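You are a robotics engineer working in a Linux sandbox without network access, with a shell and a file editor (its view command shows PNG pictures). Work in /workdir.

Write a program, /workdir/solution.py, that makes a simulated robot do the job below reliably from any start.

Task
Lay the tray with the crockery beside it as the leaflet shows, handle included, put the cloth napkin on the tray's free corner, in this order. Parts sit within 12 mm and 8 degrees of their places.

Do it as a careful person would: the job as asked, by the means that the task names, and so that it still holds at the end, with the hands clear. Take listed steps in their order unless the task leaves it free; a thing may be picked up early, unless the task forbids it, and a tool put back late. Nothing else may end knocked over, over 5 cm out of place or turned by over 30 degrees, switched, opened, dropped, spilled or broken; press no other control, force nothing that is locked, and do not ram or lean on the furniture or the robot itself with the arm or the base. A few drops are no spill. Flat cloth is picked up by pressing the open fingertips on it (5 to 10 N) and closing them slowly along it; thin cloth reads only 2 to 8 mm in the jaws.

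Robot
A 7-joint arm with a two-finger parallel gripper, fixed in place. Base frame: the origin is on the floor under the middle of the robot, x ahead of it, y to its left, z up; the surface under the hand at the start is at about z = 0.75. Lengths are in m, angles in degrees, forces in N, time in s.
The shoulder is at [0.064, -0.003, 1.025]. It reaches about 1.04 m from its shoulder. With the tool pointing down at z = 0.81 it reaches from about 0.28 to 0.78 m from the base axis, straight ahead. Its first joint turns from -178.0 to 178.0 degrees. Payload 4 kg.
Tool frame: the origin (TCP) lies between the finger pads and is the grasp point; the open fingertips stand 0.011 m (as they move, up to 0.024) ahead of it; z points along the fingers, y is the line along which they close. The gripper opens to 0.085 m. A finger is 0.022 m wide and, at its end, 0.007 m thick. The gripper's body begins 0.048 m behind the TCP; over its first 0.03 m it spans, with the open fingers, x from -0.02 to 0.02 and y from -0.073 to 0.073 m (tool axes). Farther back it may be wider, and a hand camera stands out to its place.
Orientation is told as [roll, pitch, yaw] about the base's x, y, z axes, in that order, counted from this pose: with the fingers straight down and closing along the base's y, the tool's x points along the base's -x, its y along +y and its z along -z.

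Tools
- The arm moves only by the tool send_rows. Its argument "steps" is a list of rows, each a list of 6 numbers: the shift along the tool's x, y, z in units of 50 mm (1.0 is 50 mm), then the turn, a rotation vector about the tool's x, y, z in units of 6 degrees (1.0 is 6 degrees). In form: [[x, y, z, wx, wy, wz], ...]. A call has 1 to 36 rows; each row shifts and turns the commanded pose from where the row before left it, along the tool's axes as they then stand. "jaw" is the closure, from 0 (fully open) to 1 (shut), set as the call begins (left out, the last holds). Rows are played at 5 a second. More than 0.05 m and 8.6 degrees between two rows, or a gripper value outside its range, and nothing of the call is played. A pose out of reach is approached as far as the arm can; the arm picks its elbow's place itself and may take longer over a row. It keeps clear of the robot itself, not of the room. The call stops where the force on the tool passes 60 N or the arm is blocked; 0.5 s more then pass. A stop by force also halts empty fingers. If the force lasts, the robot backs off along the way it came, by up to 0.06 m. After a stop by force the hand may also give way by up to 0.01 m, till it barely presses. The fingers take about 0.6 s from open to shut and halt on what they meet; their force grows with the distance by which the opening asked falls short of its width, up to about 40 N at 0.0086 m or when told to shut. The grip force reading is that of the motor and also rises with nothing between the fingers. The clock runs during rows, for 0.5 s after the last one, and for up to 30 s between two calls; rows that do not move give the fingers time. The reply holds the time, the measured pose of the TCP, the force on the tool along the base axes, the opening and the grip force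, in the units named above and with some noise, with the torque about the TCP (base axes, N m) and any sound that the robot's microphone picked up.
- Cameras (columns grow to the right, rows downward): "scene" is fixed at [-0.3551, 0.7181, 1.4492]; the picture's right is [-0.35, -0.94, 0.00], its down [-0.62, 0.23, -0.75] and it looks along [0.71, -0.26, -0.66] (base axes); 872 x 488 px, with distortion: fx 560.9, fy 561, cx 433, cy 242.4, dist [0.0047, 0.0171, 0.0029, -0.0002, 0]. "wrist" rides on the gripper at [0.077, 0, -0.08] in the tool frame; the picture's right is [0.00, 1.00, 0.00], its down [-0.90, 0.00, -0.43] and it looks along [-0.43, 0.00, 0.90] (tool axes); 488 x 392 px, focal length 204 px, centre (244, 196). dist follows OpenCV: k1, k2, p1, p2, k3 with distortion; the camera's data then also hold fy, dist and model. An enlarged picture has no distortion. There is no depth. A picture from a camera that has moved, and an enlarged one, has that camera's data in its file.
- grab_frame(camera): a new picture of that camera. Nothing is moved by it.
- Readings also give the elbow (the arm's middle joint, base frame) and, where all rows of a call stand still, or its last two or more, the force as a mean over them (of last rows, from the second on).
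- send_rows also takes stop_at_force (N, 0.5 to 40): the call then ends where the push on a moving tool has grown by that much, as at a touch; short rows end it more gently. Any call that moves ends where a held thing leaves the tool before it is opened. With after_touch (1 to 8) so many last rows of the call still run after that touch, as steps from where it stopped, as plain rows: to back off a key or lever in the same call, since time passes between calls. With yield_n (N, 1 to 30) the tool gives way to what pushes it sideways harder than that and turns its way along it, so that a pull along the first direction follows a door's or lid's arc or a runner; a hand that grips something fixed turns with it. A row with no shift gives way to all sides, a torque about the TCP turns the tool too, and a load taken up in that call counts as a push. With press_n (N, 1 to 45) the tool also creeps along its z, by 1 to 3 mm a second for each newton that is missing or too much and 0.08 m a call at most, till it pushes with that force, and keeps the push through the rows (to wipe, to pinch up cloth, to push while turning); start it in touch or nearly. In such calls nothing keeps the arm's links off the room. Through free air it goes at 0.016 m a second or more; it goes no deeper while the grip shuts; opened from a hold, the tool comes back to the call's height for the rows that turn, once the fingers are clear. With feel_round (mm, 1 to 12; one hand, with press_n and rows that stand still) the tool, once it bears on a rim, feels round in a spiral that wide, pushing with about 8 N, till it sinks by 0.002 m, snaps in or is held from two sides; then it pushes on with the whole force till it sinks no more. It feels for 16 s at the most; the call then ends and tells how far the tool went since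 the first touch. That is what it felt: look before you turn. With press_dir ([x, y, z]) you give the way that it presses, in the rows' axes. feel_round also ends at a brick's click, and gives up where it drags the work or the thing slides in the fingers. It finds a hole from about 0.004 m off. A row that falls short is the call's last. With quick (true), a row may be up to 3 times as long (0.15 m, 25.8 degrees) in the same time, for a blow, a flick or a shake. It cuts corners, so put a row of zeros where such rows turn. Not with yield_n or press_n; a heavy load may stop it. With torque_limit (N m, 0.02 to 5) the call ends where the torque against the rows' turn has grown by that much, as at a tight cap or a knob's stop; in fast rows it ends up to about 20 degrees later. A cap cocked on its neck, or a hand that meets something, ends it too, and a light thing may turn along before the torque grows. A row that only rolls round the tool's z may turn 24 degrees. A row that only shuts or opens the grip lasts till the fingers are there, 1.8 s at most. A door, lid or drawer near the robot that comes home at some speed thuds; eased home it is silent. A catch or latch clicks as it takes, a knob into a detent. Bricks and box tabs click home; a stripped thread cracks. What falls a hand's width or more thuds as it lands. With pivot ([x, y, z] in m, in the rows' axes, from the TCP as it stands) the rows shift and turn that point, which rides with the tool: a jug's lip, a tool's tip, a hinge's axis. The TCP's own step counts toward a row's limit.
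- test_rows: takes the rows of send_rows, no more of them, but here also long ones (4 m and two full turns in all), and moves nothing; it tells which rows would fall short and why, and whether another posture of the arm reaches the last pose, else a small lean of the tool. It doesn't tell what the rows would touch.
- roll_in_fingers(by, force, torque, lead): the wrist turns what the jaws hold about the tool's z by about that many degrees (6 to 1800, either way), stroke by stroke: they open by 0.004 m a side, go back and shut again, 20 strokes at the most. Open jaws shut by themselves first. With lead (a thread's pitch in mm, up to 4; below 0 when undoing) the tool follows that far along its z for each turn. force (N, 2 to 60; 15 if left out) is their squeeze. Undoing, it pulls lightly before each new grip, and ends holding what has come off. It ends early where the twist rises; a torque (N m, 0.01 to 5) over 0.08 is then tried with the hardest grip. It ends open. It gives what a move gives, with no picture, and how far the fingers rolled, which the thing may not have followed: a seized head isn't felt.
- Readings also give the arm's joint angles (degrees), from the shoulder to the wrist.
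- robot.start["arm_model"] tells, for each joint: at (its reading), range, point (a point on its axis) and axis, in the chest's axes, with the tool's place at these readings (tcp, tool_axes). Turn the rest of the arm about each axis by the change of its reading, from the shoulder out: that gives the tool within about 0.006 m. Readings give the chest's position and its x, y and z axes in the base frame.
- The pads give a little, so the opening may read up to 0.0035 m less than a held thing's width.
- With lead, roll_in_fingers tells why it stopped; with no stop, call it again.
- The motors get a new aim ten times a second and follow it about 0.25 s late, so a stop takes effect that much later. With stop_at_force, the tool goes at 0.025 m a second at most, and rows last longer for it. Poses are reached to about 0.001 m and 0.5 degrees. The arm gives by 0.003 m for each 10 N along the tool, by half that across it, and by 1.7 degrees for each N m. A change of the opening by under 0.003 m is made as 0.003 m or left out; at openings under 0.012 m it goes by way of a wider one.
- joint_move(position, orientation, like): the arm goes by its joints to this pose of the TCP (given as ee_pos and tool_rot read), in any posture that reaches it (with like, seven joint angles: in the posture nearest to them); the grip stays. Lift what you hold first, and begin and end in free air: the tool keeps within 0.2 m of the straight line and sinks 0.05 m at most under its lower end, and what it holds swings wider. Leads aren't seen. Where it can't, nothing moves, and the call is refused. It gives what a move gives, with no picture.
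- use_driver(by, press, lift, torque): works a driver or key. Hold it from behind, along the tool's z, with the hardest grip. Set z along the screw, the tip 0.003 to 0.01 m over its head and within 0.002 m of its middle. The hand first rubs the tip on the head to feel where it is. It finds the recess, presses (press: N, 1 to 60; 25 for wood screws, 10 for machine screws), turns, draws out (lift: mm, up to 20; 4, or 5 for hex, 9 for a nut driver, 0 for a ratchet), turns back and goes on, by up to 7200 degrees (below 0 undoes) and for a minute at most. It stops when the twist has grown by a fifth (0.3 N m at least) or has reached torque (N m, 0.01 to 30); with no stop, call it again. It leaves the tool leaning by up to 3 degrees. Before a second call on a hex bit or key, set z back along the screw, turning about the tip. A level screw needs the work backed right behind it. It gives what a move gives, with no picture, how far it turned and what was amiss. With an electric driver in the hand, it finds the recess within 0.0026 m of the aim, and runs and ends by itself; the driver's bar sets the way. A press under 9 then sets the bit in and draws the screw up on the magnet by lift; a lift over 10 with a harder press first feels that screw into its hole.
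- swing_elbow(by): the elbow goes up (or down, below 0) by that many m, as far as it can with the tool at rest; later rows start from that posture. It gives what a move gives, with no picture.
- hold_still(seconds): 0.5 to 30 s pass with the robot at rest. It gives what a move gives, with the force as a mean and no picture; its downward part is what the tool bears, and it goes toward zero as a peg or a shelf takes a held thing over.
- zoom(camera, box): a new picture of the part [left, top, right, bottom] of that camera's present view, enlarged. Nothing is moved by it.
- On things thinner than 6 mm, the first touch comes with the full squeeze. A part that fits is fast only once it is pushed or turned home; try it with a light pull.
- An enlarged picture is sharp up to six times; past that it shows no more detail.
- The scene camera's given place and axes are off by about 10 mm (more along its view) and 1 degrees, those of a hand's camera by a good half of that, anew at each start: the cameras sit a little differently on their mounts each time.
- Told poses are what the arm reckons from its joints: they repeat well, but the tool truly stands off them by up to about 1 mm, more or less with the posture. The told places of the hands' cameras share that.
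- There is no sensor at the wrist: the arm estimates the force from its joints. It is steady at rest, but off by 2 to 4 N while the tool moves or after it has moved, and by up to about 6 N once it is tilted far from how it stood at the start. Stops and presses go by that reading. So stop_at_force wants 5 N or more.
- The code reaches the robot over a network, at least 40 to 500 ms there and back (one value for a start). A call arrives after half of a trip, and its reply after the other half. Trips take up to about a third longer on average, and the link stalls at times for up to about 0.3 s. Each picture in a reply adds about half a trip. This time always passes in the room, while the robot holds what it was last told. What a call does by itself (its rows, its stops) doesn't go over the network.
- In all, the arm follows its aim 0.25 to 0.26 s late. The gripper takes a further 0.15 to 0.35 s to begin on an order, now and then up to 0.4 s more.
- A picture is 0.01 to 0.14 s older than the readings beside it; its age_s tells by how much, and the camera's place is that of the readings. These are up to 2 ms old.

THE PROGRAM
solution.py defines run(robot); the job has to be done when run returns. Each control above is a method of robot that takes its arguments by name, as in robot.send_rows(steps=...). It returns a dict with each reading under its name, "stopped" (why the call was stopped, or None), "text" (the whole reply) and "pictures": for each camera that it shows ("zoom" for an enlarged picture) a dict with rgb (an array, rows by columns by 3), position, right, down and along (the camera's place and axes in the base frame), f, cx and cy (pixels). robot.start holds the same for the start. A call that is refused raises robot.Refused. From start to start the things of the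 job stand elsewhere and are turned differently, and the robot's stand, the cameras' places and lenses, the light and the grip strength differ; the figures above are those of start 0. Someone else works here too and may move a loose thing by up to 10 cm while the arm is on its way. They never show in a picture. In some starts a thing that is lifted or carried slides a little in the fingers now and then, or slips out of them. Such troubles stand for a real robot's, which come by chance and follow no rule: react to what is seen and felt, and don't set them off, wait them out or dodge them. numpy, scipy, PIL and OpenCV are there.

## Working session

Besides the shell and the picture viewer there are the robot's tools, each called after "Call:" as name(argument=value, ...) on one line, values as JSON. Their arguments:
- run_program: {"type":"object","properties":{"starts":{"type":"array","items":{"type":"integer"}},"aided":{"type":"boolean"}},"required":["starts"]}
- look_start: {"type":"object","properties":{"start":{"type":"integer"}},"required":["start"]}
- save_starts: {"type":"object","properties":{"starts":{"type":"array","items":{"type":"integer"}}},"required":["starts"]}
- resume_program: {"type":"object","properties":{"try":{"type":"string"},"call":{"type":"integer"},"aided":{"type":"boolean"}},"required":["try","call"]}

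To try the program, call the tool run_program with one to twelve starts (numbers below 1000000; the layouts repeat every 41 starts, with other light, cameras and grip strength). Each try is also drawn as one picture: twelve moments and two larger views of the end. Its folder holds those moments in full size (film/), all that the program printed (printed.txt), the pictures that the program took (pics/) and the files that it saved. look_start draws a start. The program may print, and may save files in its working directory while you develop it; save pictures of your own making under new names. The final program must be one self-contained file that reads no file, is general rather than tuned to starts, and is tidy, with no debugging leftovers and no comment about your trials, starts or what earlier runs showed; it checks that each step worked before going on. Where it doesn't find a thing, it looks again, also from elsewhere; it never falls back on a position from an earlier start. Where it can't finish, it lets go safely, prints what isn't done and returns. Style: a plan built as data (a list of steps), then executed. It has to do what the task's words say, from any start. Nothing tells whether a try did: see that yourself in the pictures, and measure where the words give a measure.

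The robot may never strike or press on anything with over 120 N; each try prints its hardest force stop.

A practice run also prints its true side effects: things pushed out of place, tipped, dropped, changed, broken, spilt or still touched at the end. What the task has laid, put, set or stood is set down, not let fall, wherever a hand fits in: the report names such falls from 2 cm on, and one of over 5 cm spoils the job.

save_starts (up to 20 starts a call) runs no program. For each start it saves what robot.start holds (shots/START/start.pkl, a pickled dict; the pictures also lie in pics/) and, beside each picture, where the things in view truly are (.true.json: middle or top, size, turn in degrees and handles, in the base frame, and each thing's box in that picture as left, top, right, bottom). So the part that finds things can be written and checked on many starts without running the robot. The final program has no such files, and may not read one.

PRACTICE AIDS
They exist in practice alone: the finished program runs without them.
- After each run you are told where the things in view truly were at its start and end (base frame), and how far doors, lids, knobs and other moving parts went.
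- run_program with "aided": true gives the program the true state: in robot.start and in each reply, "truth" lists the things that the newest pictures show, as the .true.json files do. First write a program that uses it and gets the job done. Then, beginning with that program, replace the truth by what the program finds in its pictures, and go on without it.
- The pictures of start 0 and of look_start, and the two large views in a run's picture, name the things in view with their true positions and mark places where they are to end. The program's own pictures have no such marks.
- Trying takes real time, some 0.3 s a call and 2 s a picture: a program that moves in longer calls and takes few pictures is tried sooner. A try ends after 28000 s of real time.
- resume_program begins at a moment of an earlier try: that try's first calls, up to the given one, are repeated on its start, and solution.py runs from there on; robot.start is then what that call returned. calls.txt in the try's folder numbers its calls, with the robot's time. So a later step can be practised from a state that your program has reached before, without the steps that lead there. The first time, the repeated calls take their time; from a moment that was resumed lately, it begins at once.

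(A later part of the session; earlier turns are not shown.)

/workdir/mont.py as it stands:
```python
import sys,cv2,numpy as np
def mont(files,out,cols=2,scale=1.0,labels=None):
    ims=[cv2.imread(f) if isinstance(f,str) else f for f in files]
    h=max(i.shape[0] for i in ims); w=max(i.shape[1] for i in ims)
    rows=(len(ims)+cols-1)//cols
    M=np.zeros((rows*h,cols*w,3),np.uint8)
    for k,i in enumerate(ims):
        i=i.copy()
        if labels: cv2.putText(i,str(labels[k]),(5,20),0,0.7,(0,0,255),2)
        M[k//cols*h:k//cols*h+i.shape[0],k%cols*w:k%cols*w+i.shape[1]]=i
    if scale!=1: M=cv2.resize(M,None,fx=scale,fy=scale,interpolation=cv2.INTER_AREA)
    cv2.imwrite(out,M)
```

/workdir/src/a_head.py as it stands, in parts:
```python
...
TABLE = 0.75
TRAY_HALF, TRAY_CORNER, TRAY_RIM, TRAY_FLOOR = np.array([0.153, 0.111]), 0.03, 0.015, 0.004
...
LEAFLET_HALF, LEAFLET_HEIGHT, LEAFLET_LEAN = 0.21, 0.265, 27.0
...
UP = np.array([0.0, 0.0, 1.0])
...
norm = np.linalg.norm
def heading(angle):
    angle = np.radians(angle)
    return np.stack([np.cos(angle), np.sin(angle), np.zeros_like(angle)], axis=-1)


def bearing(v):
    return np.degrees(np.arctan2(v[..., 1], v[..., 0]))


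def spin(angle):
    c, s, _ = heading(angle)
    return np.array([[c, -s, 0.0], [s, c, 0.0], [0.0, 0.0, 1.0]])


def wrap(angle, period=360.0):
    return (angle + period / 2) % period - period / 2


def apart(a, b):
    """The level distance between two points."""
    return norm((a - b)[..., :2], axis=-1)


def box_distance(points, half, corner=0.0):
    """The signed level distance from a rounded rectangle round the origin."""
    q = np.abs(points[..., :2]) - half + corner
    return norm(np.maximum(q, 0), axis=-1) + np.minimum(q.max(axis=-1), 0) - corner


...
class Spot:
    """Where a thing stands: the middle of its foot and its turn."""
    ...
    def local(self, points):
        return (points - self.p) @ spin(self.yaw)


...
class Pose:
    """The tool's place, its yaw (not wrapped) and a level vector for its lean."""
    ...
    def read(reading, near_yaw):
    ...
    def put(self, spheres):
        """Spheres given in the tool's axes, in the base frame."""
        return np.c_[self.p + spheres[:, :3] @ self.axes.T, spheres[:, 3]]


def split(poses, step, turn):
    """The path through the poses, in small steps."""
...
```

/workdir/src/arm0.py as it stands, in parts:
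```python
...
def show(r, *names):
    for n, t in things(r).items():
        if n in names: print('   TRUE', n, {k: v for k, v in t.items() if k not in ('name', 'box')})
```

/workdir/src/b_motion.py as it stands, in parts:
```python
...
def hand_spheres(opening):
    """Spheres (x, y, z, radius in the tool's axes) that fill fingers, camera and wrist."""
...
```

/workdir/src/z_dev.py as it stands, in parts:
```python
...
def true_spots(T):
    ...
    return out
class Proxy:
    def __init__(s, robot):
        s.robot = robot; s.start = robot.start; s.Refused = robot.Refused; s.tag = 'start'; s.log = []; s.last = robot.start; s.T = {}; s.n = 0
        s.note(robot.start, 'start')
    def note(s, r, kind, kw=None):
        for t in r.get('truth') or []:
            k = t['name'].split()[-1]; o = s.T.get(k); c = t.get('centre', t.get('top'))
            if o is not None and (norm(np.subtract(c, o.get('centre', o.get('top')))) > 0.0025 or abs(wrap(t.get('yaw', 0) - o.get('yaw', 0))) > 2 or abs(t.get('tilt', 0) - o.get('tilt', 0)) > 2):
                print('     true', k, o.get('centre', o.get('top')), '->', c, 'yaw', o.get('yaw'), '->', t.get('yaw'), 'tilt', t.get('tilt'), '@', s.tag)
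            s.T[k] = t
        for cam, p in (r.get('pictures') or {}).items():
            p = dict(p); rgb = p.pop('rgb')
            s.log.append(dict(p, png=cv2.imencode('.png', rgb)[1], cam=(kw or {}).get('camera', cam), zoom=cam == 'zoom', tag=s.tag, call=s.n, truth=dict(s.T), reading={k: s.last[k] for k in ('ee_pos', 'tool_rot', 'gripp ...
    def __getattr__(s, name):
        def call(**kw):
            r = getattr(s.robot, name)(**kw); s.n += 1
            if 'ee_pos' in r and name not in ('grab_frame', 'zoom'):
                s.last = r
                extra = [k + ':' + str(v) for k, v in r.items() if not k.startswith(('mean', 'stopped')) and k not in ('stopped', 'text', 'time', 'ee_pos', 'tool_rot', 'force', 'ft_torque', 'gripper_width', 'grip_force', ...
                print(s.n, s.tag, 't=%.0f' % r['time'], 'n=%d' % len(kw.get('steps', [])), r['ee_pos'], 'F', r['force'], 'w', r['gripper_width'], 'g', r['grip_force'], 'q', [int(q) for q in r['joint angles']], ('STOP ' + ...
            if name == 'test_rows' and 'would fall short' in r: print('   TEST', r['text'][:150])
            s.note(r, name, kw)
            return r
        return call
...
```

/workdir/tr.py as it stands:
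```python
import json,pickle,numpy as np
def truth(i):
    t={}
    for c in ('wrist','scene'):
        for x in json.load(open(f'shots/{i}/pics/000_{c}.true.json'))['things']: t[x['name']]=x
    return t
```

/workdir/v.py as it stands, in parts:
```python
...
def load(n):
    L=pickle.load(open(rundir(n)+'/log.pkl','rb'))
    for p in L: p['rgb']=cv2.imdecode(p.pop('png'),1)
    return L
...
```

View /workdir/tmp/a.png

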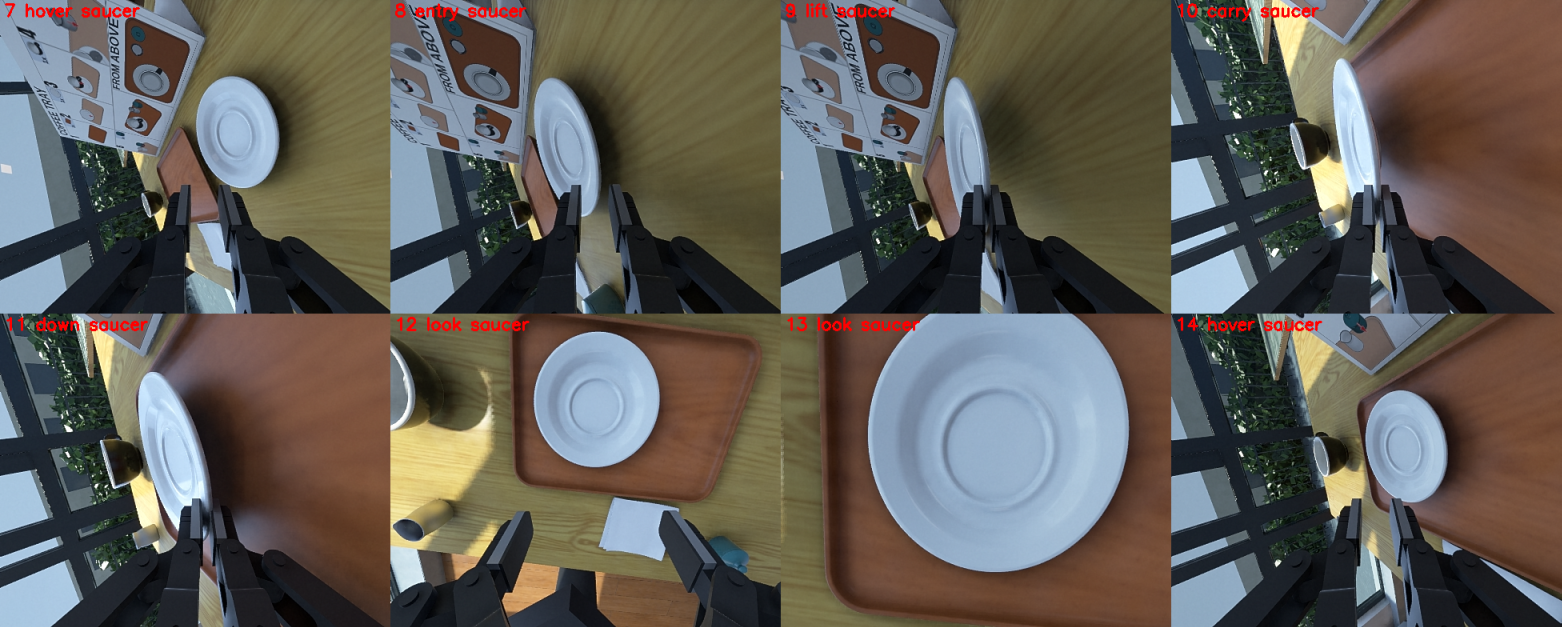

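```bash
cd /workdir && for d in runs/013_start* runs/014_start*; do echo "== $d $(grep -E '^LAY' $d/printed.txt | awk '{printf "%s/%s/%s ", substr($2,1,3),$(NF-3),$(NF-1)}')"; grep -E "true (saucer|cup|creamer|pot|napkin|tray|leaflet) .*@ (entry|hover|look|in|survey|check)|true (tray|leaflet|napkin)|left the tool|heard" $d/printed.txt | cut -c1-130 | head -5; done; python3 - <<'EOF'
import json
t=json.load(open('/workdir/shots/10/pics/000_scene.true.json'))['things']
for x in t: print({k:v for k,v in x.items() if k in('name','size','centre','yaw')})
EOF
```

```text
== runs/013_start1 sau/327.3/0.0 sau/1.7/0.0 cup/246.1/14.0 cup/2.8/-4.0 cup/1.6/0.0 cre/447.6/7.0 cre/418.2/6.0 cre/1.7/-1.0 sug/266.2/0.0 sug/1.0/0.0 
     true cup [0.191, 0.74, 0.784] -> [0.192, 0.743, 0.786] yaw -78.0 -> -75.0 tilt 2 @ in cup
     true creamer [0.063, 0.651, 0.777] -> [0.074, 0.604, 0.777] yaw -51.0 -> -50.0 tilt 0 @ entry creamer
     true creamer [0.074, 0.604, 0.777] -> [0.076, 0.595, 0.777] yaw -50.0 -> -50.0 tilt 0 @ entry creamer
     true creamer [0.076, 0.595, 0.777] -> [0.084, 0.56, 0.777] yaw -50.0 -> -50.0 tilt 0 @ entry creamer
== runs/013_start2 sau/326.8/0.0 sau/1.7/0.0 cup/242.9/-91.0 cup/0.6/0.0 cre/438.1/16.0 cre/0.3/2.0 sug/283.1/0.0 sug/0.8/0.0 
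== runs/013_start3 sau/327.4/0.0 sau/0.6/0.0 cup/208.3/37.0 cup/1.0/-1.0 cre/411.4/32.0 cre/364.8/34.0 cre/1.5/0.0 sug/307.3/0.0 sug/0.2/0.0 
     true saucer [0.64, 0.261, 0.761] -> [0.639, 0.263, 0.763] yaw -55.0 -> -55.0 tilt 3 @ in saucer
     true creamer [0.174, 0.593, 0.777] -> [0.234, 0.628, 0.777] yaw -76.0 -> -78.0 tilt 0 @ entry creamer
== runs/013_start4 sau/295.4/0.0 sau/1.0/0.0 cup/227.9/-35.0 cup/2.1/1.0 cre/465.5/3.0 cre/1.1/0.0 sug/293.8/0.0 sug/1.5/0.0 
     true saucer [0.616, 0.283, 0.761] -> [0.616, 0.285, 0.763] yaw -39.0 -> -40.0 tilt 2 @ in saucer
== runs/013_start5 sau/329.7/0.0 sau/2.4/0.0 cup/196.3/64.0 cup/1.9/1.0 cre/434.9/-14.0 cre/1.1/1.0 sug/304.8/0.0 sug/0.8/0.0 
     true saucer [0.656, 0.21, 0.761] -> [0.656, 0.211, 0.763] yaw 138.0 -> 138.0 tilt 3 @ in saucer
== runs/013_start6 sau/287.4/0.0 sau/0.4/0.0 cup/186.6/-137.0 cup/1.6/4.0 cup/0.8/-2.0 cre/440.9/-12.0 cre/0.8/0.0 sug/312.9/0.0 sug/0.2/0.0 
== runs/014_start10 sau/312.9/0.0 sau/2.4/0.0 cup/213.2/143.0 cup/1.1/1.0 cre/455.0/-12.0 cre/0.8/0.0 sug/286.5/0.0 sug/1.0/0.0 
== runs/014_start11 sau/295.9/0.0 sau/1.4/0.0 cup/221.2/-66.0 cup/1.0/-1.0 cre/416.4/26.0 cre/1.2/0.0 sug/301.3/0.0 sug/1.1/0.0 
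     true cup [0.256, 0.774, 0.784] -> [0.256, 0.776, 0.786] yaw 2.0 -> 3.0 tilt 1 @ in cup
== runs/014_start12 sau/318.6/0.0 sau/1.7/0.0 cup/225.7/-168.0 cup/3.6/-6.0 cup/0.6/-1.0 cre/400.3/11.0 cre/1.8/0.0 sug/296.5/0.0 sug/2.1/0.0 
     true cup [0.2, 0.757, 0.784] -> [0.195, 0.759, 0.787] yaw 104.0 -> 110.0 tilt 2 @ in cup
== runs/014_start13 sau/325.7/0.0 sau/21.8/0.0 sau/0.5/0.0 cup/221.7/-148.0 cup/298.3/-150.0 cup/1.9/2.0 cre/419.3/11.0 cre/1.2/6.0 cre/1.1/0.0 sug/281.9/0.0 sug/324.0/0.0 sug/97.3/0.0 sug/96.0/0.0 sug/94.6/0.0 
     true tray [0.485, 0.483, 0.757] -> [0.478, 0.493, 0.757] yaw -44.0 -> -42.0 tilt 0 @ carry saucer
     true cup [0.281, 0.704, 0.784] -> [0.273, 0.765, 0.784] yaw 86.0 -> 88.0 tilt 0 @ entry cup
     true cup [0.273, 0.765, 0.784] -> [0.269, 0.793, 0.784] yaw 88.0 -> 88.0 tilt 0 @ entry cup
     true cup [0.269, 0.793, 0.784] -> [0.27, 0.796, 0.785] yaw 88.0 -> 84.0 tilt 2 @ in cup
157 lift sugar pot t=243 n=3 [0.5015, 0.2078, 0.8146] F [-0.5, 1.2, 0.0] w 0.0355 g 0.0 q [32, 36, 14, 105, -21, 33, -48] STOP sto
== runs/014_start14 sau/324.1/0.0 sau/0.4/0.0 cup/202.0/-117.0 cup/155.5/-115.0 cup/1.2/1.0 cre/432.5/-20.0 cre/0.3/3.0 sug/308.4/0.0 sug/2.1/0.0 
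     true cup [0.349, 0.636, 0.784] -> [0.413, 0.643, 0.784] yaw 53.0 -> 51.0 tilt 0 @ hover cup
== runs/014_start15 sau/304.9/0.0 sau/1.4/0.0 cup/182.6/64.0 
== runs/014_start16 sau/325.6/0.0 sau/1.0/0.0 cup/243.0/26.0 cup/2.0/-1.0 cre/426.5/-12.0 cre/1.3/0.0 sug/285.2/0.0 sug/1.2/0.0 
== runs/014_start17 sau/326.8/0.0 sau/1.1/0.0 cup/255.3/-91.0 cup/2.3/-2.0 cre/467.5/-7.0 cre/0.8/-1.0 sug/295.1/0.0 sug/1.3/0.0 
     true cup [0.159, 0.805, 0.784] -> [0.156, 0.806, 0.785] yaw 27.0 -> 30.0 tilt 1 @ in cup
== runs/014_start22 sau/323.5/0.0 sau/2.7/0.0 cup/206.9/168.0 cup/3.6/55.0 cup/2.4/1.0 cre/456.2/33.0 cre/1.0/0.0 sug/285.9/0.0 sug/0.8/0.0 
     true cup [0.726, 0.374, 0.784] -> [0.73, 0.371, 0.785] yaw 83.0 -> 79.0 tilt 1 @ in cup
== runs/014_start7 sau/308.6/0.0 sau/1.7/0.0 cup/221.7/-122.0 cup/0.4/-1.0 cre/414.5/4.0 cre/0.3/0.0 sug/297.3/0.0 sug/0.8/0.0 
     true saucer [0.613, 0.336, 0.761] -> [0.613, 0.338, 0.763] yaw -54.0 -> -54.0 tilt 2 @ in saucer
== runs/014_start8 sau/326.0/0.0 sau/3.4/0.0 cup/220.8/121.0 cup/244.3/122.0 cup/0.2/1.0 cre/424.9/-2.0 cre/0.8/0.0 sug/303.7/0.0 sug/0.8/0.0 
     true cup [0.118, 0.733, 0.784] -> [0.134, 0.783, 0.784] yaw 175.0 -> 174.0 tilt 0 @ entry cup
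== runs/014_start9 sau/323.0/0.0 sau/1.7/0.0 cup/225.8/31.0 cup/3.4/3.0 cre/422.7/-16.0 cre/409.8/-16.0 cre/1.2/1.0 sug/317.2/0.0 sug/1.2/0.0 
     true cup [0.138, 0.736, 0.784] -> [0.138, 0.738, 0.785] yaw -95.0 -> -98.0 tilt 1 @ in cup
     true creamer [0.013, 0.626, 0.777] -> [0.019, 0.569, 0.777] yaw -28.0 -> -28.0 tilt 0 @ entry creamer
     true creamer [0.019, 0.569, 0.777] -> [0.022, 0.542, 0.777] yaw -28.0 -> -28.0 tilt 0 @ entry creamer
{'name': 'saucer', 'centre': [0.553, 0.261, 0.761], 'size': [0.155, 0.155, 0.023], 'yaw': -33.0}
{'name': 'coffee cup', 'centre': [0.16, 0.627, 0.784], 'size': [0.133, 0.104, 0.069], 'yaw': 153.0}
{'name': 'steel creamer', 'centre': [0.018, 0.531, 0.777], 'size': [0.043, 0.043, 0.054], 'yaw': -32.0}
{'name': 'small sugar pot', 'centre': [0.442, 0.142, 0.778], 'size': [0.046, 0.046, 0.056], 'yaw': -18.0}
{'name': 'cloth napkin', 'centre': [0.296, 0.287, 0.752]}
{'name': "tray's free corner", 'size': [0.114, 0.12], 'yaw': -44.0}
{'name': 'wooden tray', 'centre': [0.379, 0.448, 0.757], 'size': [0.306, 0.222, 0.015], 'yaw': -44.0}
{'name': 'leaflet', 'centre': [0.555, 0.626, 0.883], 'size': [0.42, 0.193, 0.265], 'yaw': -39.0}
```

```bash
cd /workdir && cat > data.py <<'EOF'
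import glob,pickle,cv2,numpy as np
def runs(pat=('013','014')):
    out=[]
    for p in pat: out+=sorted(glob.glob(f'/workdir/runs/{p}_start*'),key=lambda s:int(s.split('start')[-1]))
    return out
def load(d):
    L=pickle.load(open(d+'/log.pkl','rb'))
    for p in L: p['rgb']=cv2.imdecode(p.pop('png'),1)
    return L
EOF
python3 - <<'EOF'
from data import *
from mont import mont
ims=[];lab=[]
for d in runs():
    L=load(d); z=[p for p in L if p['tag']=='look cup' and p['zoom']]
    ims.append(z[-1]['rgb'][...,::-1]); lab.append(d.split('start')[-1])
mont(ims,'tmp/a.png',cols=6,scale=0.66,labels=lab)
EOF
```

```text
(no output)
```

View /workdir/tmp/a.png

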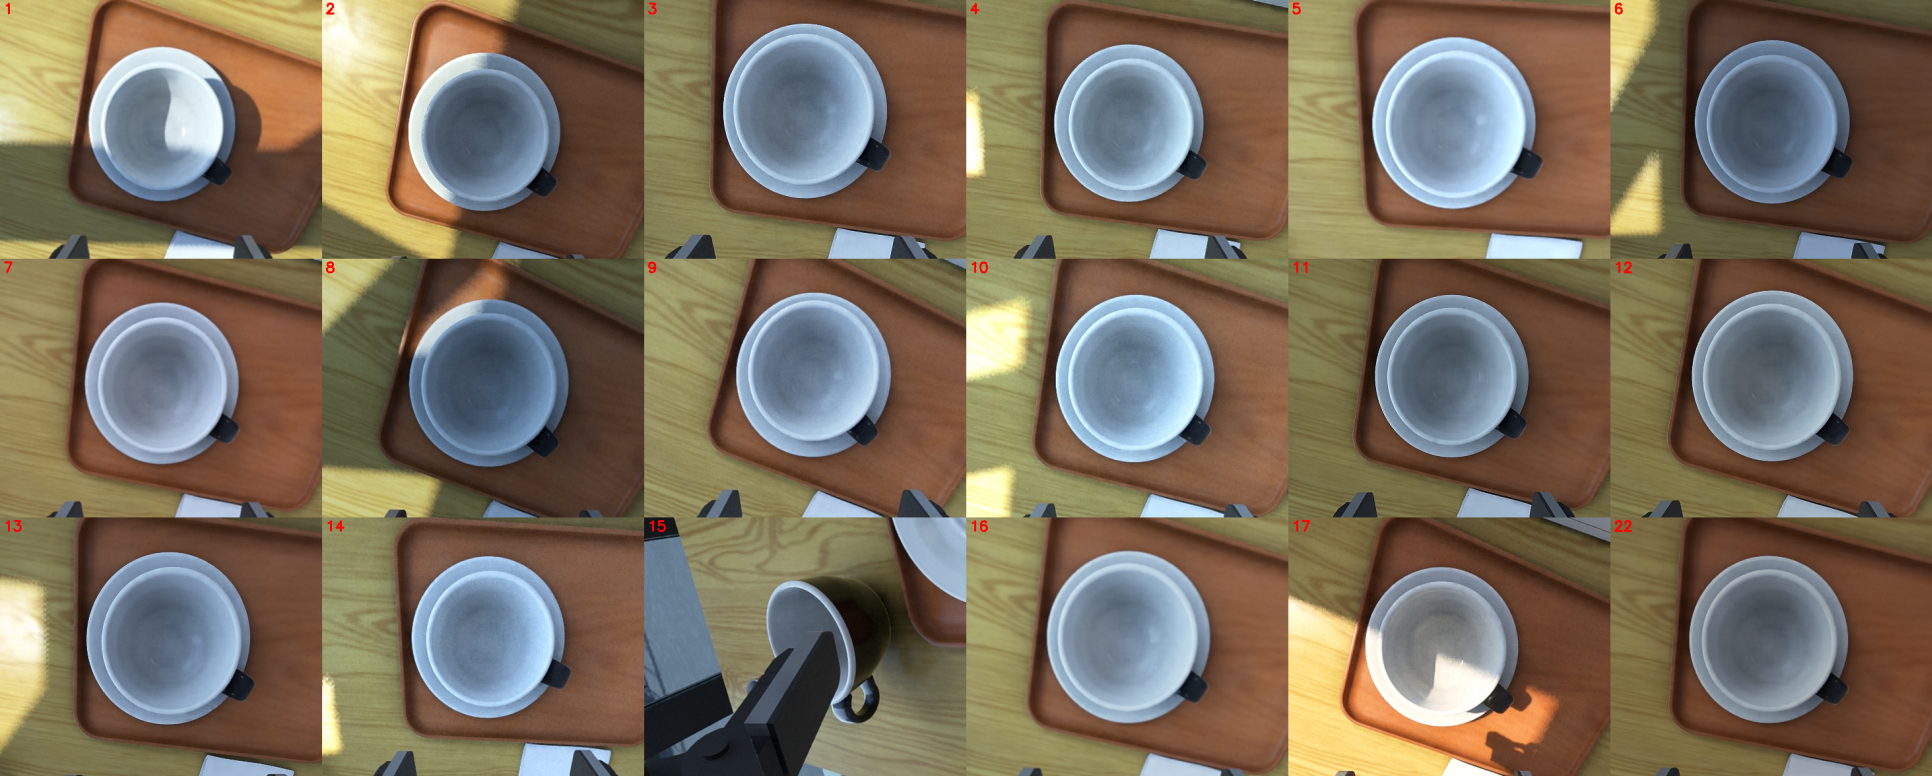

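```bash
cd /workdir && cat > src/c_eyes.py <<'EOF'


# ------------------------------------------------------------------------ pictures

class Picture:
    """A picture with its camera; what the hand hides counts as not seen."""

    def __init__(self, data, hand=None):
        self.told = np.array(data["position"]), np.c_[data["right"], data["down"], data["along"]]
        self.place, self.axes = self.told
        self.focal = np.array([data["f"], data.get("fy", data["f"])])
        self.centre = np.array([data["cx"], data["cy"]]) - 0.5
        self.dist = data.get("dist")
        self.logs = np.log(cv2.GaussianBlur(np.float32(data["rgb"]), (0, 0), 0.6) + 10)
        if hand is not None:
            self.hide(hand)

    def hide(self, spheres):
        pixels = np.indices(self.logs.shape[:2])[::-1].transpose(1, 2, 0)
        rays = np.dstack([(pixels - self.centre) / self.focal, np.ones(pixels.shape[:2])])
        rays /= norm(rays, axis=-1, keepdims=True)
        for *middle, radius in spheres:
            middle = (middle - self.place) @ self.axes
            tangent = middle @ middle - (radius + 0.004) ** 2
            if tangent > 0 and middle[2] > 0:
                self.logs[rays @ middle > np.sqrt(tangent)] = np.nan

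    def remount(self, mount):
        """Correct the camera's told place by a shift and a turn in its own axes."""
        place, axes = self.told
        self.place, self.axes = place + axes @ mount[:3], axes @ cv2.Rodrigues(mount[3:])[0]
        return self

    def project(self, points):
        q = (points - self.place) @ self.axes
        flat = q[..., :2] / np.where(q[..., 2:] > 0.01, q[..., 2:], np.nan)
        if self.dist is not None:
            k1, k2, p1, p2, k3 = self.dist
            r2 = np.sum(flat ** 2, axis=-1, keepdims=True)
            skew = 2 * flat @ np.array([[p2], [p1]])
            flat = flat * (1 + r2 * (k1 + r2 * (k2 + r2 * k3)) + skew) + r2 * (p2, p1)
            flat = np.where(r2 < 2, flat, np.nan)
        return self.centre + self.focal * flat

    def shade(self, tint, points):
        """The tint's value at the points, NaN where they are not seen."""
        pixels = np.nan_to_num(self.project(points), nan=-9.0)
        return map_coordinates(self.logs @ np.float32(tint), [pixels[..., 1], pixels[..., 0]],
                               order=1, cval=np.nan)

    def grain(self, point):
        """The length that a pixel spans at the point."""
        return norm(point - self.place) / self.focal[0]


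# ------------------------------------------------------------------------ outlines

# Weights of log red, green and blue, in which shadows hardly show.
BROWN, PALE, TEAL, WHITE, DARK = (1, -1, 0), (-1, 0, 1), (-1, 1, 0), (-0.5, 0, 1), (-0.5, -0.5, 0)


class Outline:
    """A level line round a thing, across which a tint rises by the contrast or more."""

    def __init__(self, corners, height, tint, contrast, count=60):
        run = np.r_[0, np.cumsum(norm(np.diff(corners, axis=0), axis=1))]
        marks = np.linspace(0, run[-1], count + 1)
        ends = np.stack([np.interp(marks, run, axis) for axis in corners.T], axis=1)
        self.points = (ends[1:] + ends[:-1]) / 2 + UP * height
        self.normals = heading(bearing(np.diff(ends, axis=0)) - 90)
        self.height, self.tint, self.contrast = height, tint, contrast


def rounded(half, corner):
    way = heading(np.arange(0.5, 361))
    return np.sign(way) * (np.r_[np.broadcast_to(half, 2), 0] - corner) + corner * way


def circle(radius):
    return rounded(radius, radius)


def spouted(radius, tip):
    way = np.degrees(np.arccos(radius / tip))
    return np.vstack([(tip, 0, 0), radius * heading(np.linspace(way, 360 - way)), (tip, 0, 0)])


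def open_box(half, start, end):
    """Three sides of a box that is open at x = start."""
    return np.array([(start, -half, 0), (end, -half, 0), (end, half, 0), (start, half, 0)])


OUTLINES = {
    "tray": Outline(rounded(TRAY_HALF, TRAY_CORNER), 0.013, BROWN, 0.2, 120),
    "leaflet": Outline(open_box(LEAFLET_HALF, -0.02, 0) @ spin(-90).T, 0.001, WHITE, 0.25),
    "saucer": Outline(circle(0.0772), 0.021, WHITE, 0.3),
    "cup": Outline(circle(0.052), 0.067, WHITE, 0.3),
    "creamer": Outline(circle(0.019), 0.053, PALE, 0.3, 36),
    "sugar pot": Outline(circle(0.023), 0.04, TEAL, 0.3, 36),
    "napkin": Outline(rounded(0.053, 0.003), 0.005, WHITE, 0.3),
}
CUP_RIM = Outline(circle(0.052), 0.067, WHITE, 0.04)
CUP_HANDLE = Outline(open_box(0.009, 0.055, 0.079), 0.055, DARK, 0.3, 24)
CREAMER_RIM = Outline(spouted(0.0187, 0.0232), 0.053, PALE, 0.2, 90)


def sweep(pictures, outline, around, half, turns=(0,), cell=0.002, barred=None):
    """The spot within half of around at which the outline shows best, and how well, up to 1."""
    border = int(norm(outline.points[:, :2], axis=1).max() / cell) + 4
    nx, ny = (np.broadcast_to(half, 2) / cell).astype(int)
    x, y = np.mgrid[-nx - border:nx + border + 1, -ny - border:ny + border + 1] * cell
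    grid = around.at(np.dstack([x, y, np.full_like(x, outline.height)]))
    views = np.array([picture.shade(outline.tint, grid) for picture in pictures])
    seen = np.isfinite(views).sum(axis=0)
    plan = np.nansum(views, axis=0) / np.where(seen, seen, np.nan) / outline.contrast
    plan = np.float32(plan)
    middles = grid[border:-border, border:-border] - UP * outline.height
    allowed = True if barred is None else ~barred(middles)

    def shifted(by):
        i, j = border + np.rint(by[:2] / cell).astype(int)
        return plan[i:i + 2 * nx + 1, j:j + 2 * ny + 1]

    best = (around, 0.0)
    for turn in turns:
        total, count = np.zeros((2, *middles.shape[:2]), np.float32)
        for point, normal in zip(outline.points @ spin(turn).T, outline.normals @ spin(turn).T):
            step = shifted(point - 1.6 * cell * normal) - shifted(point + 1.6 * cell * normal)
            known = np.isfinite(step)
            total += np.where(known, np.clip(step, -1, 1), 0)
            count += known
        score = allowed * total / np.maximum(count, 0.75 * len(outline.points))
        peak = np.unravel_index(np.argmax(score + 0.2 * cv2.blur(score, (3, 3))), score.shape)
        if score[peak] > best[1]:
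            best = (Spot(middles[peak], around.yaw + turn), float(score[peak]))
    return best


def trace(picture, outline, spot, reach):
    """How far outwards of each of the outline's points its edge lies; NaN for no edge.

    The second answer tells which points are in view.
    """
    pace = picture.grain(spot.p) / 2
    count = int(reach / pace) + 2
    offsets = np.arange(-count - 3, count + 4) * pace
    lines = outline.points[:, None] + outline.normals[:, None] * offsets[:, None]
    profile = picture.shade(outline.tint, spot.at(lines))
    in_view = np.isfinite(profile[:, count - 1:count + 8]).all(axis=1)
    steps = np.nan_to_num(profile[:, :-6] - profile[:, 6:])
    peak = 1 + np.argmax(steps[:, 1:-1], axis=1)
    before, at, after = (steps[np.arange(len(steps)), peak + k] for k in (-1, 0, 1))
    edge = in_view & (at > outline.contrast / 2) & (at > before) & (at > after)
    fraction = (before - after) / np.minimum(2 * (before + after - 2 * at), -1e-9)
    return np.where(edge, (peak + fraction - count) * pace, np.nan), in_view


def settle(pictures, outline, spot, turning=False, slack=0.001):
    """Fit the outline to its edges near the spot; also tells what share of it was found."""
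    slopes = np.c_[outline.normals[:, :2], np.cross(outline.points, outline.normals)[:, 2] * turning,
                   np.ones(len(outline.points))]
    slopes = np.tile(slopes, (len(pictures), 1))
    damping = np.diag([0.05, 0.05, 1e-7, 0.05])
    for reach in (0.005, 0.003, 0.002):
        traces = [trace(picture, outline, spot, reach + slack) for picture in pictures]
        offsets, in_view = (np.concatenate(part) for part in zip(*traces))
        found = np.isfinite(offsets)
        offsets, weights = np.nan_to_num(offsets), found * 1.0
        for _ in range(6):
            change = np.linalg.solve(slopes.T * weights @ slopes + damping,
                                     slopes.T * weights @ offsets)
            misfit = np.abs(offsets - slopes @ change)
            weights = found / (1 + (2 * misfit / slack) ** 2)
        spot = Spot(spot.at((*change[:2], 0)), spot.yaw + np.degrees(change[2]))
    share = np.sum(found & (misfit < slack)) / max(in_view.sum(), len(outline.points) / 2)
    return spot, share * (abs(change[3]) < 0.002 + slack)


def calibrate(pictures, tray):
    """The hand camera's true seat and the tray's spot that agree best with all the pictures."""
    outline, mount = OUTLINES["tray"], np.zeros(6)
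    sightings = []
    for picture in pictures:
        spot, _ = settle([picture.remount(mount)], outline,
                         sweep([picture], outline, tray, 0.015, (-1, 0, 1))[0], True, 0.002)
        offsets, _ = trace(picture, outline, spot, 0.002)
        edges = spot.at(outline.points + outline.normals * offsets[:, None])
        sightings.append((edges[np.isfinite(offsets)] - picture.place) @ picture.axes)

    def misfits(guess):
        spot = Spot(tray.at((*guess[6:8], 0)), tray.yaw + np.degrees(guess[8]))
        parts = [guess[:6] / (4, 4, 4, 8, 8, 8)]
        for picture, rays in zip(pictures, sightings):
            rays = rays @ picture.remount(guess[:6]).axes.T
            edges = picture.place + rays * (TABLE + outline.height - picture.place[2]) / rays[:, 2:]
            parts.append(box_distance(spot.local(edges), TRAY_HALF, TRAY_CORNER))
        return np.concatenate(parts)

    guess = least_squares(misfits, np.zeros(9), loss="soft_l1", f_scale=0.0007, x_scale=0.003).x
    calibrate.rms = np.median(np.abs(misfits(guess)))
    return guess[:6], Spot(tray.at((*guess[6:8], 0)), tray.yaw + np.degrees(guess[8]))
EOF
cat > per.py <<'EOF'
import numpy as np,cv2,time,pickle,sys
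src=''.join(open('/workdir/src/'+f).read() for f in ('a_head.py','b_motion.py','c_eyes.py'))
z=open('/workdir/src/z_dev.py').read()
src+=z[:z.index('class Proxy')]
exec(src)
import data
from mont import mont
def pic(p,mount=None):
    hand=None
    if p['cam']=='wrist': hand=Pose.read(p['reading'],0).put(hand_spheres(p['reading']['gripper_width']))
    P=Picture(p,hand); P.rgb=p['rgb']
    return P if mount is None else P.remount(mount)
def draw(P,items,im=None):
    if im is None:
        im=np.ascontiguousarray(P.rgb[...,::-1]).copy(); m=np.isnan(P.logs[...,0]); im[m]=im[m]//2+np.uint8([0,60,0])
    for o,s in items:
        for u in P.project(s.at(o.points)):
            if np.isfinite(u).all() and abs(u).max()<3000: cv2.circle(im,tuple(np.rint(u).astype(int).tolist()),1,(0,0,255),-1)
    return im
def err(s,t,per=360): return '%5.1f %5.1f %5.1f'%(*((s.p-t.p)[:2]*1000),wrap(s.yaw-t.yaw,per))
EOF
cat > t1.py <<'EOF'
from per import *
from tr import truth
for i in range(41):
    s=pickle.load(open(f'shots/{i}/start.pkl','rb')); T=true_spots({k.split()[-1]:v for k,v in truth(i).items()})
    t=time.time()
    P=Picture(s['pictures']['scene'])
    sp,sc=sweep([P],OUTLINES['tray'],Spot(np.array([0.3,0,TABLE])),(0.65,0.9),range(0,180,4),0.007)
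    sp2,sh=settle([P],OUTLINES['tray'],sp,True,0.004)
    print(i,err(sp,T['tray'],180),'%.2f'%sc,err(sp2,T['tray'],180),'%.2f %.1fs'%(sh,time.time()-t),end=' | ' if i%2==0 else '\n')
EOF
python3 t1.py
```

```text
0  -9.0   6.0   0.0 1.00  -6.3   5.6   0.3 0.97 0.4s | 1 -58.0  27.0   0.0 1.00 -57.3  25.7  -0.7 0.95 0.4s
2  -2.0   6.0   0.0 1.00  -3.3   2.4  -0.2 0.97 0.4s | 3  11.0  -7.8   0.0 1.00   9.6  -6.9   0.2 0.98 0.4s
4  -3.0   6.2   0.0 1.00  -3.2   5.1   0.6 0.88 0.4s | 5  18.0  35.0   0.0 1.00  16.6  31.6  -0.2 1.00 0.4s
6  18.0  -7.0   0.0 1.00  19.8  -8.6  -0.7 0.92 0.4s | 7 -17.0   6.2   0.0 1.00 -18.6   3.3  -0.4 0.94 0.4s
8 -23.0 -28.8   0.0 1.00 -22.3 -32.8  -0.6 0.98 0.4s | 9  -8.0  -1.0   0.0 1.00  -6.5   0.8   0.1 1.00 0.4s
10   5.0   7.0   0.0 1.00   2.2   7.5   0.6 1.00 0.4s | 11   5.0  20.0   0.0 0.97   1.7  17.4  -1.2 0.93 0.4s
12 -16.0 -36.0   0.0 1.00 -12.7 -38.4  -1.1 0.94 0.4s | 13 -10.0   0.0   0.0 1.00 -14.7   2.0  -0.3 1.00 0.4s
14   3.0  -0.8   0.0 1.00   7.8  -0.6   0.4 0.94 0.4s | 15 -18.0  27.2   0.0 0.99 -15.1  24.3   0.3 1.00 0.4s
16  -9.0  27.2   0.0 1.00  -7.6  28.0   1.0 1.00 0.4s | 17  -9.0  -1.8   0.0 0.99  -8.5  -0.2  -0.5 0.97 0.4s
18   4.0  -7.0   0.0 0.96   4.1  -1.7  -0.2 0.82 0.4s | 19 -16.0  -8.0   0.0 1.00 -20.2  -8.3   0.6 1.00 0.4s
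20 -10.0   0.2   0.0 0.99 -11.3   0.6   0.4 0.93 0.4s | 21 -10.0   6.2   0.0 1.00 -13.2   6.9  -0.4 0.98 0.4s
22  19.9  -7.6   1.0 1.00  21.8  -4.6  -0.2 1.00 0.4s | 23  19.0 -21.8   0.0 0.99  14.6 -23.7   0.1 0.96 0.4s
24  26.0  -1.0   0.0 1.00  22.2   1.0  -0.7 1.00 0.4s | 25 -38.0   7.2   0.0 0.90 -41.7   3.5   0.0 0.55 0.4s
26  -9.0  20.2   0.0 0.77  -9.8  22.3   0.2 0.79 0.4s | 27  -9.0  -0.8   0.0 1.00  -7.6   0.5  -0.1 1.00 0.4s
28  -2.0  12.2   0.0 1.00  -2.3   9.7   0.8 1.00 0.4s | 29  11.0  -0.8   0.0 1.00  10.7   0.4  -0.1 0.94 0.4s
30  -8.0  -7.0   0.0 1.00  -4.5  -5.2  -0.8 1.00 0.4s | 31 -10.0 -35.8   0.0 0.97  -9.1 -30.3   0.8 0.93 0.4s
32  -9.0  -7.0   0.0 1.00  -8.2  -8.9  -0.5 0.97 0.4s | 33  -9.0  -1.0   0.0 1.00  -6.9  -5.3  -0.9 1.00 0.4s
34 -30.0  34.2   0.0 0.77 -27.8  33.2  -0.5 0.69 0.4s | 35  32.0 -28.0   0.0 0.99  35.1 -31.0  -0.2 0.79 0.4s
36  13.0  -7.0   0.0 1.00  12.0  -8.0  -0.3 0.98 0.4s | 37  -3.0   6.2   0.0 1.00  -5.7   3.1  -1.3 0.98 0.4s
38   4.0 -20.0   0.0 1.00   6.4 -19.6  -0.3 1.00 0.4s | 39  -3.0   6.0  -4.0 0.99  -3.0   3.2  -0.8 0.93 0.4s
40 -16.0  20.0   0.0 1.00 -14.5  21.8   0.1 0.97 0.4s | 
```

```bash
cd /workdir && cat > t2.py <<'EOF'
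from per import *
ims=[];M={}
for d in data.runs(('014',)):
    L=data.load(d); T=true_spots(L[4]['truth']); t=time.time()
    S=[pic(p) for p in L[2:5]]
    rough=Spot(T['tray'].p+(0.03,-0.03,0),T['tray'].yaw+2)
    sp,sc=sweep(S,OUTLINES['tray'],rough,0.12,range(-8,9,2),0.004)
    mount,tray=calibrate(S,sp)
    for P in S: P.remount(mount)
    tr2,sh=settle(S,OUTLINES['tray'],tray,True)
    M[d]=mount
    print(d[-7:],err(sp,T['tray']),'%.2f |'%sc,err(tray,T['tray']),'|',err(tr2,T['tray']),'%.2f'%sh,(mount[:3]*1000).round(1),np.degrees(mount[3:]).round(2),'%.2f %.1fs'%(calibrate.rms*1000,time.time()-t))
    lf,sc=sweep(S,OUTLINES['leaflet'],Spot(tray.at((0,0.17,0)),tray.yaw),(0.2,0.08),range(-20,21),0.003)
    out=['leaflet '+err(Spot(tray.local(lf.p),lf.yaw),Spot(tray.local(T['leaflet'].p),T['leaflet'].yaw))+' %.2f'%sc]; items=[(OUTLINES['tray'],tray),(OUTLINES['leaflet'],lf)]
    for n in ('saucer','cup','sugar pot','napkin','creamer'):
        s,sc=sweep(S,OUTLINES[n],Spot(tray.at((0,-0.07,0)),tray.yaw),(0.46,0.24),range(-45,45,5) if n=='napkin' else (0,),0.002)
        out.append(n[:3]+' %.0f %.2f'%(apart(s.p,T[n].p)*1000,sc)); items.append((OUTLINES[n],s))
    print('      ',' | '.join(out))
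    ims+=[draw(P,items) for P in S]
pickle.dump(M,open('tmp/mounts.pkl','wb'))
mont(ims[:12],'tmp/a.png',cols=4)
EOF
python3 t2.py
```

```text
_start7   0.3  -3.2   0.0 1.00 |   0.4  -2.8  -1.2 |   0.3  -2.2  -1.1 0.76 [ 0.4 -0.3 -7. ] [ 0.   -0.24  0.39] 0.52 0.1s
       leaflet  -6.8  -0.8  -1.2 0.97 | sau 5 0.99 | cup 3 0.98 | sug 6 0.86 | nap 10 0.72 | cre 6 1.00
_start8   5.9  -2.9   0.0 0.99 |   2.0  -1.1  -0.5 |   2.0  -1.1  -0.5 0.76 [-2.8 -0.4  1.1] [ 0.51 -0.21 -0.18] 0.58 0.1s
       leaflet  12.8   2.6   0.5 0.97 | sau 1 0.98 | cup 3 0.96 | sug 1 0.85 | nap 6 0.75 | cre 6 0.99
_start9   5.9  -2.9   0.0 0.87 |   1.7  -2.5  -0.6 |   1.9  -2.1  -0.4 0.78 [-8.4  8.3 -3.9] [-0.04  0.13  0.31] 0.48 0.1s
       leaflet  17.5   4.1   0.4 0.97 | sau 3 1.00 | cup 1 0.91 | sug 1 0.88 | nap 4 0.72 | cre 2 1.00
start10   8.6   0.0   0.0 0.93 |   0.8  -2.1  -0.1 |   0.8  -2.0  -0.1 0.81 [-3.5 -0.3  0.1] [-0.65 -0.38 -0.47] 0.49 0.1s
       leaflet  12.0   2.8  -0.1 0.97 | sau 1 0.96 | cup 1 0.95 | sug 2 0.84 | nap 5 0.72 | cre 3 0.93
start11   3.0  -0.3   0.0 0.95 |   2.3  -1.1  -0.2 |   2.3  -0.5  -0.1 0.72 [-2.8  8.9 -3.6] [0.07 0.1  0.13] 0.50 0.1s
       leaflet  10.8   3.6  -0.2 0.98 | sau 1 1.00 | cup 2 1.00 | sug 5 0.87 | nap 4 0.77 | cre 2 1.00
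start12   3.0  -0.3   0.0 1.00 |   0.5  -2.6  -0.4 |   0.5  -2.6  -0.4 0.81 [1.  3.3 4.8] [-0.11 -0.27 -0.14] 0.38 0.1s
       leaflet  17.7   3.0  -0.4 0.97 | sau 1 0.98 | cup 1 1.00 | sug 1 0.90 | nap 6 0.74 | cre 4 0.99
start13   5.6   2.7   0.0 0.89 |   0.1   0.0  -0.4 |   0.1  -0.2  -0.4 0.81 [-5.5 -3.7  5.5] [-0.4  -0.58  0.52] 0.36 0.1s
       leaflet  15.1   1.7  -0.4 0.97 | sau 1 0.99 | cup 5 1.00 | sug 2 0.90 | nap 6 0.74 | cre 5 1.00
start14   3.0  -0.3   0.0 0.96 |   0.2  -0.6  -1.3 |   0.3  -0.4  -1.1 0.75 [-1.9  4.2 -7.1] [ 0.11 -0.44  0.94] 0.55 0.1s
       leaflet   9.7   2.9  -0.3 0.97 | sau 5 1.00 | cup 312 0.76 | sug 7 0.88 | nap 6 0.76 | cre 7 0.99
start15  -2.7  -0.6   2.0 0.90 |  -9.0   1.6  -0.8 |  -8.9   2.0  -0.4 0.69 [-0.4  3.  -2.6] [-0.3  -0.57 -0.27] 0.54 0.1s
       leaflet  12.4 -19.2   1.2 0.18 | sau 16 0.94 | cup 11 1.00 | sug 13 1.00 | nap 12 0.77 | cre 13 1.00
start16   3.0  -0.3   0.0 1.00 |   1.2  -0.9  -0.8 |   1.2  -1.0  -0.9 0.83 [-0.6 -2.3  4.2] [-0.18  0.09 -0.05] 0.34 0.1s
       leaflet -33.0   0.1  -1.8 0.97 | sau 4 0.96 | cup 6 0.83 | sug 2 0.90 | nap 10 0.72 | cre 8 1.00
start17  -8.3  -0.9   0.0 0.84 |   0.8  -0.9  -0.4 |   1.6  -0.7  -0.3 0.68 [ 7.2 -3.4 -7.5] [0.28 0.05 0.1 ] 0.76 0.1s
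       leaflet  13.6   3.2  -0.4 0.97 | sau 1 0.99 | cup 4 0.91 | sug 5 0.83 | nap 6 0.75 | cre 562 0.79
start22   0.4   0.5   0.0 1.00 |  -1.7  -0.6  -1.0 |  -1.6  -0.6  -1.0 0.81 [ 5.1 -1.9  0.6] [-0.25 -0.67  0.6 ] 0.41 0.1s
       leaflet  11.7   1.3  -1.0 0.97 | sau 4 1.00 | cup 5 0.99 | sug 4 0.87 | nap 8 0.73 | cre 7 0.98
```

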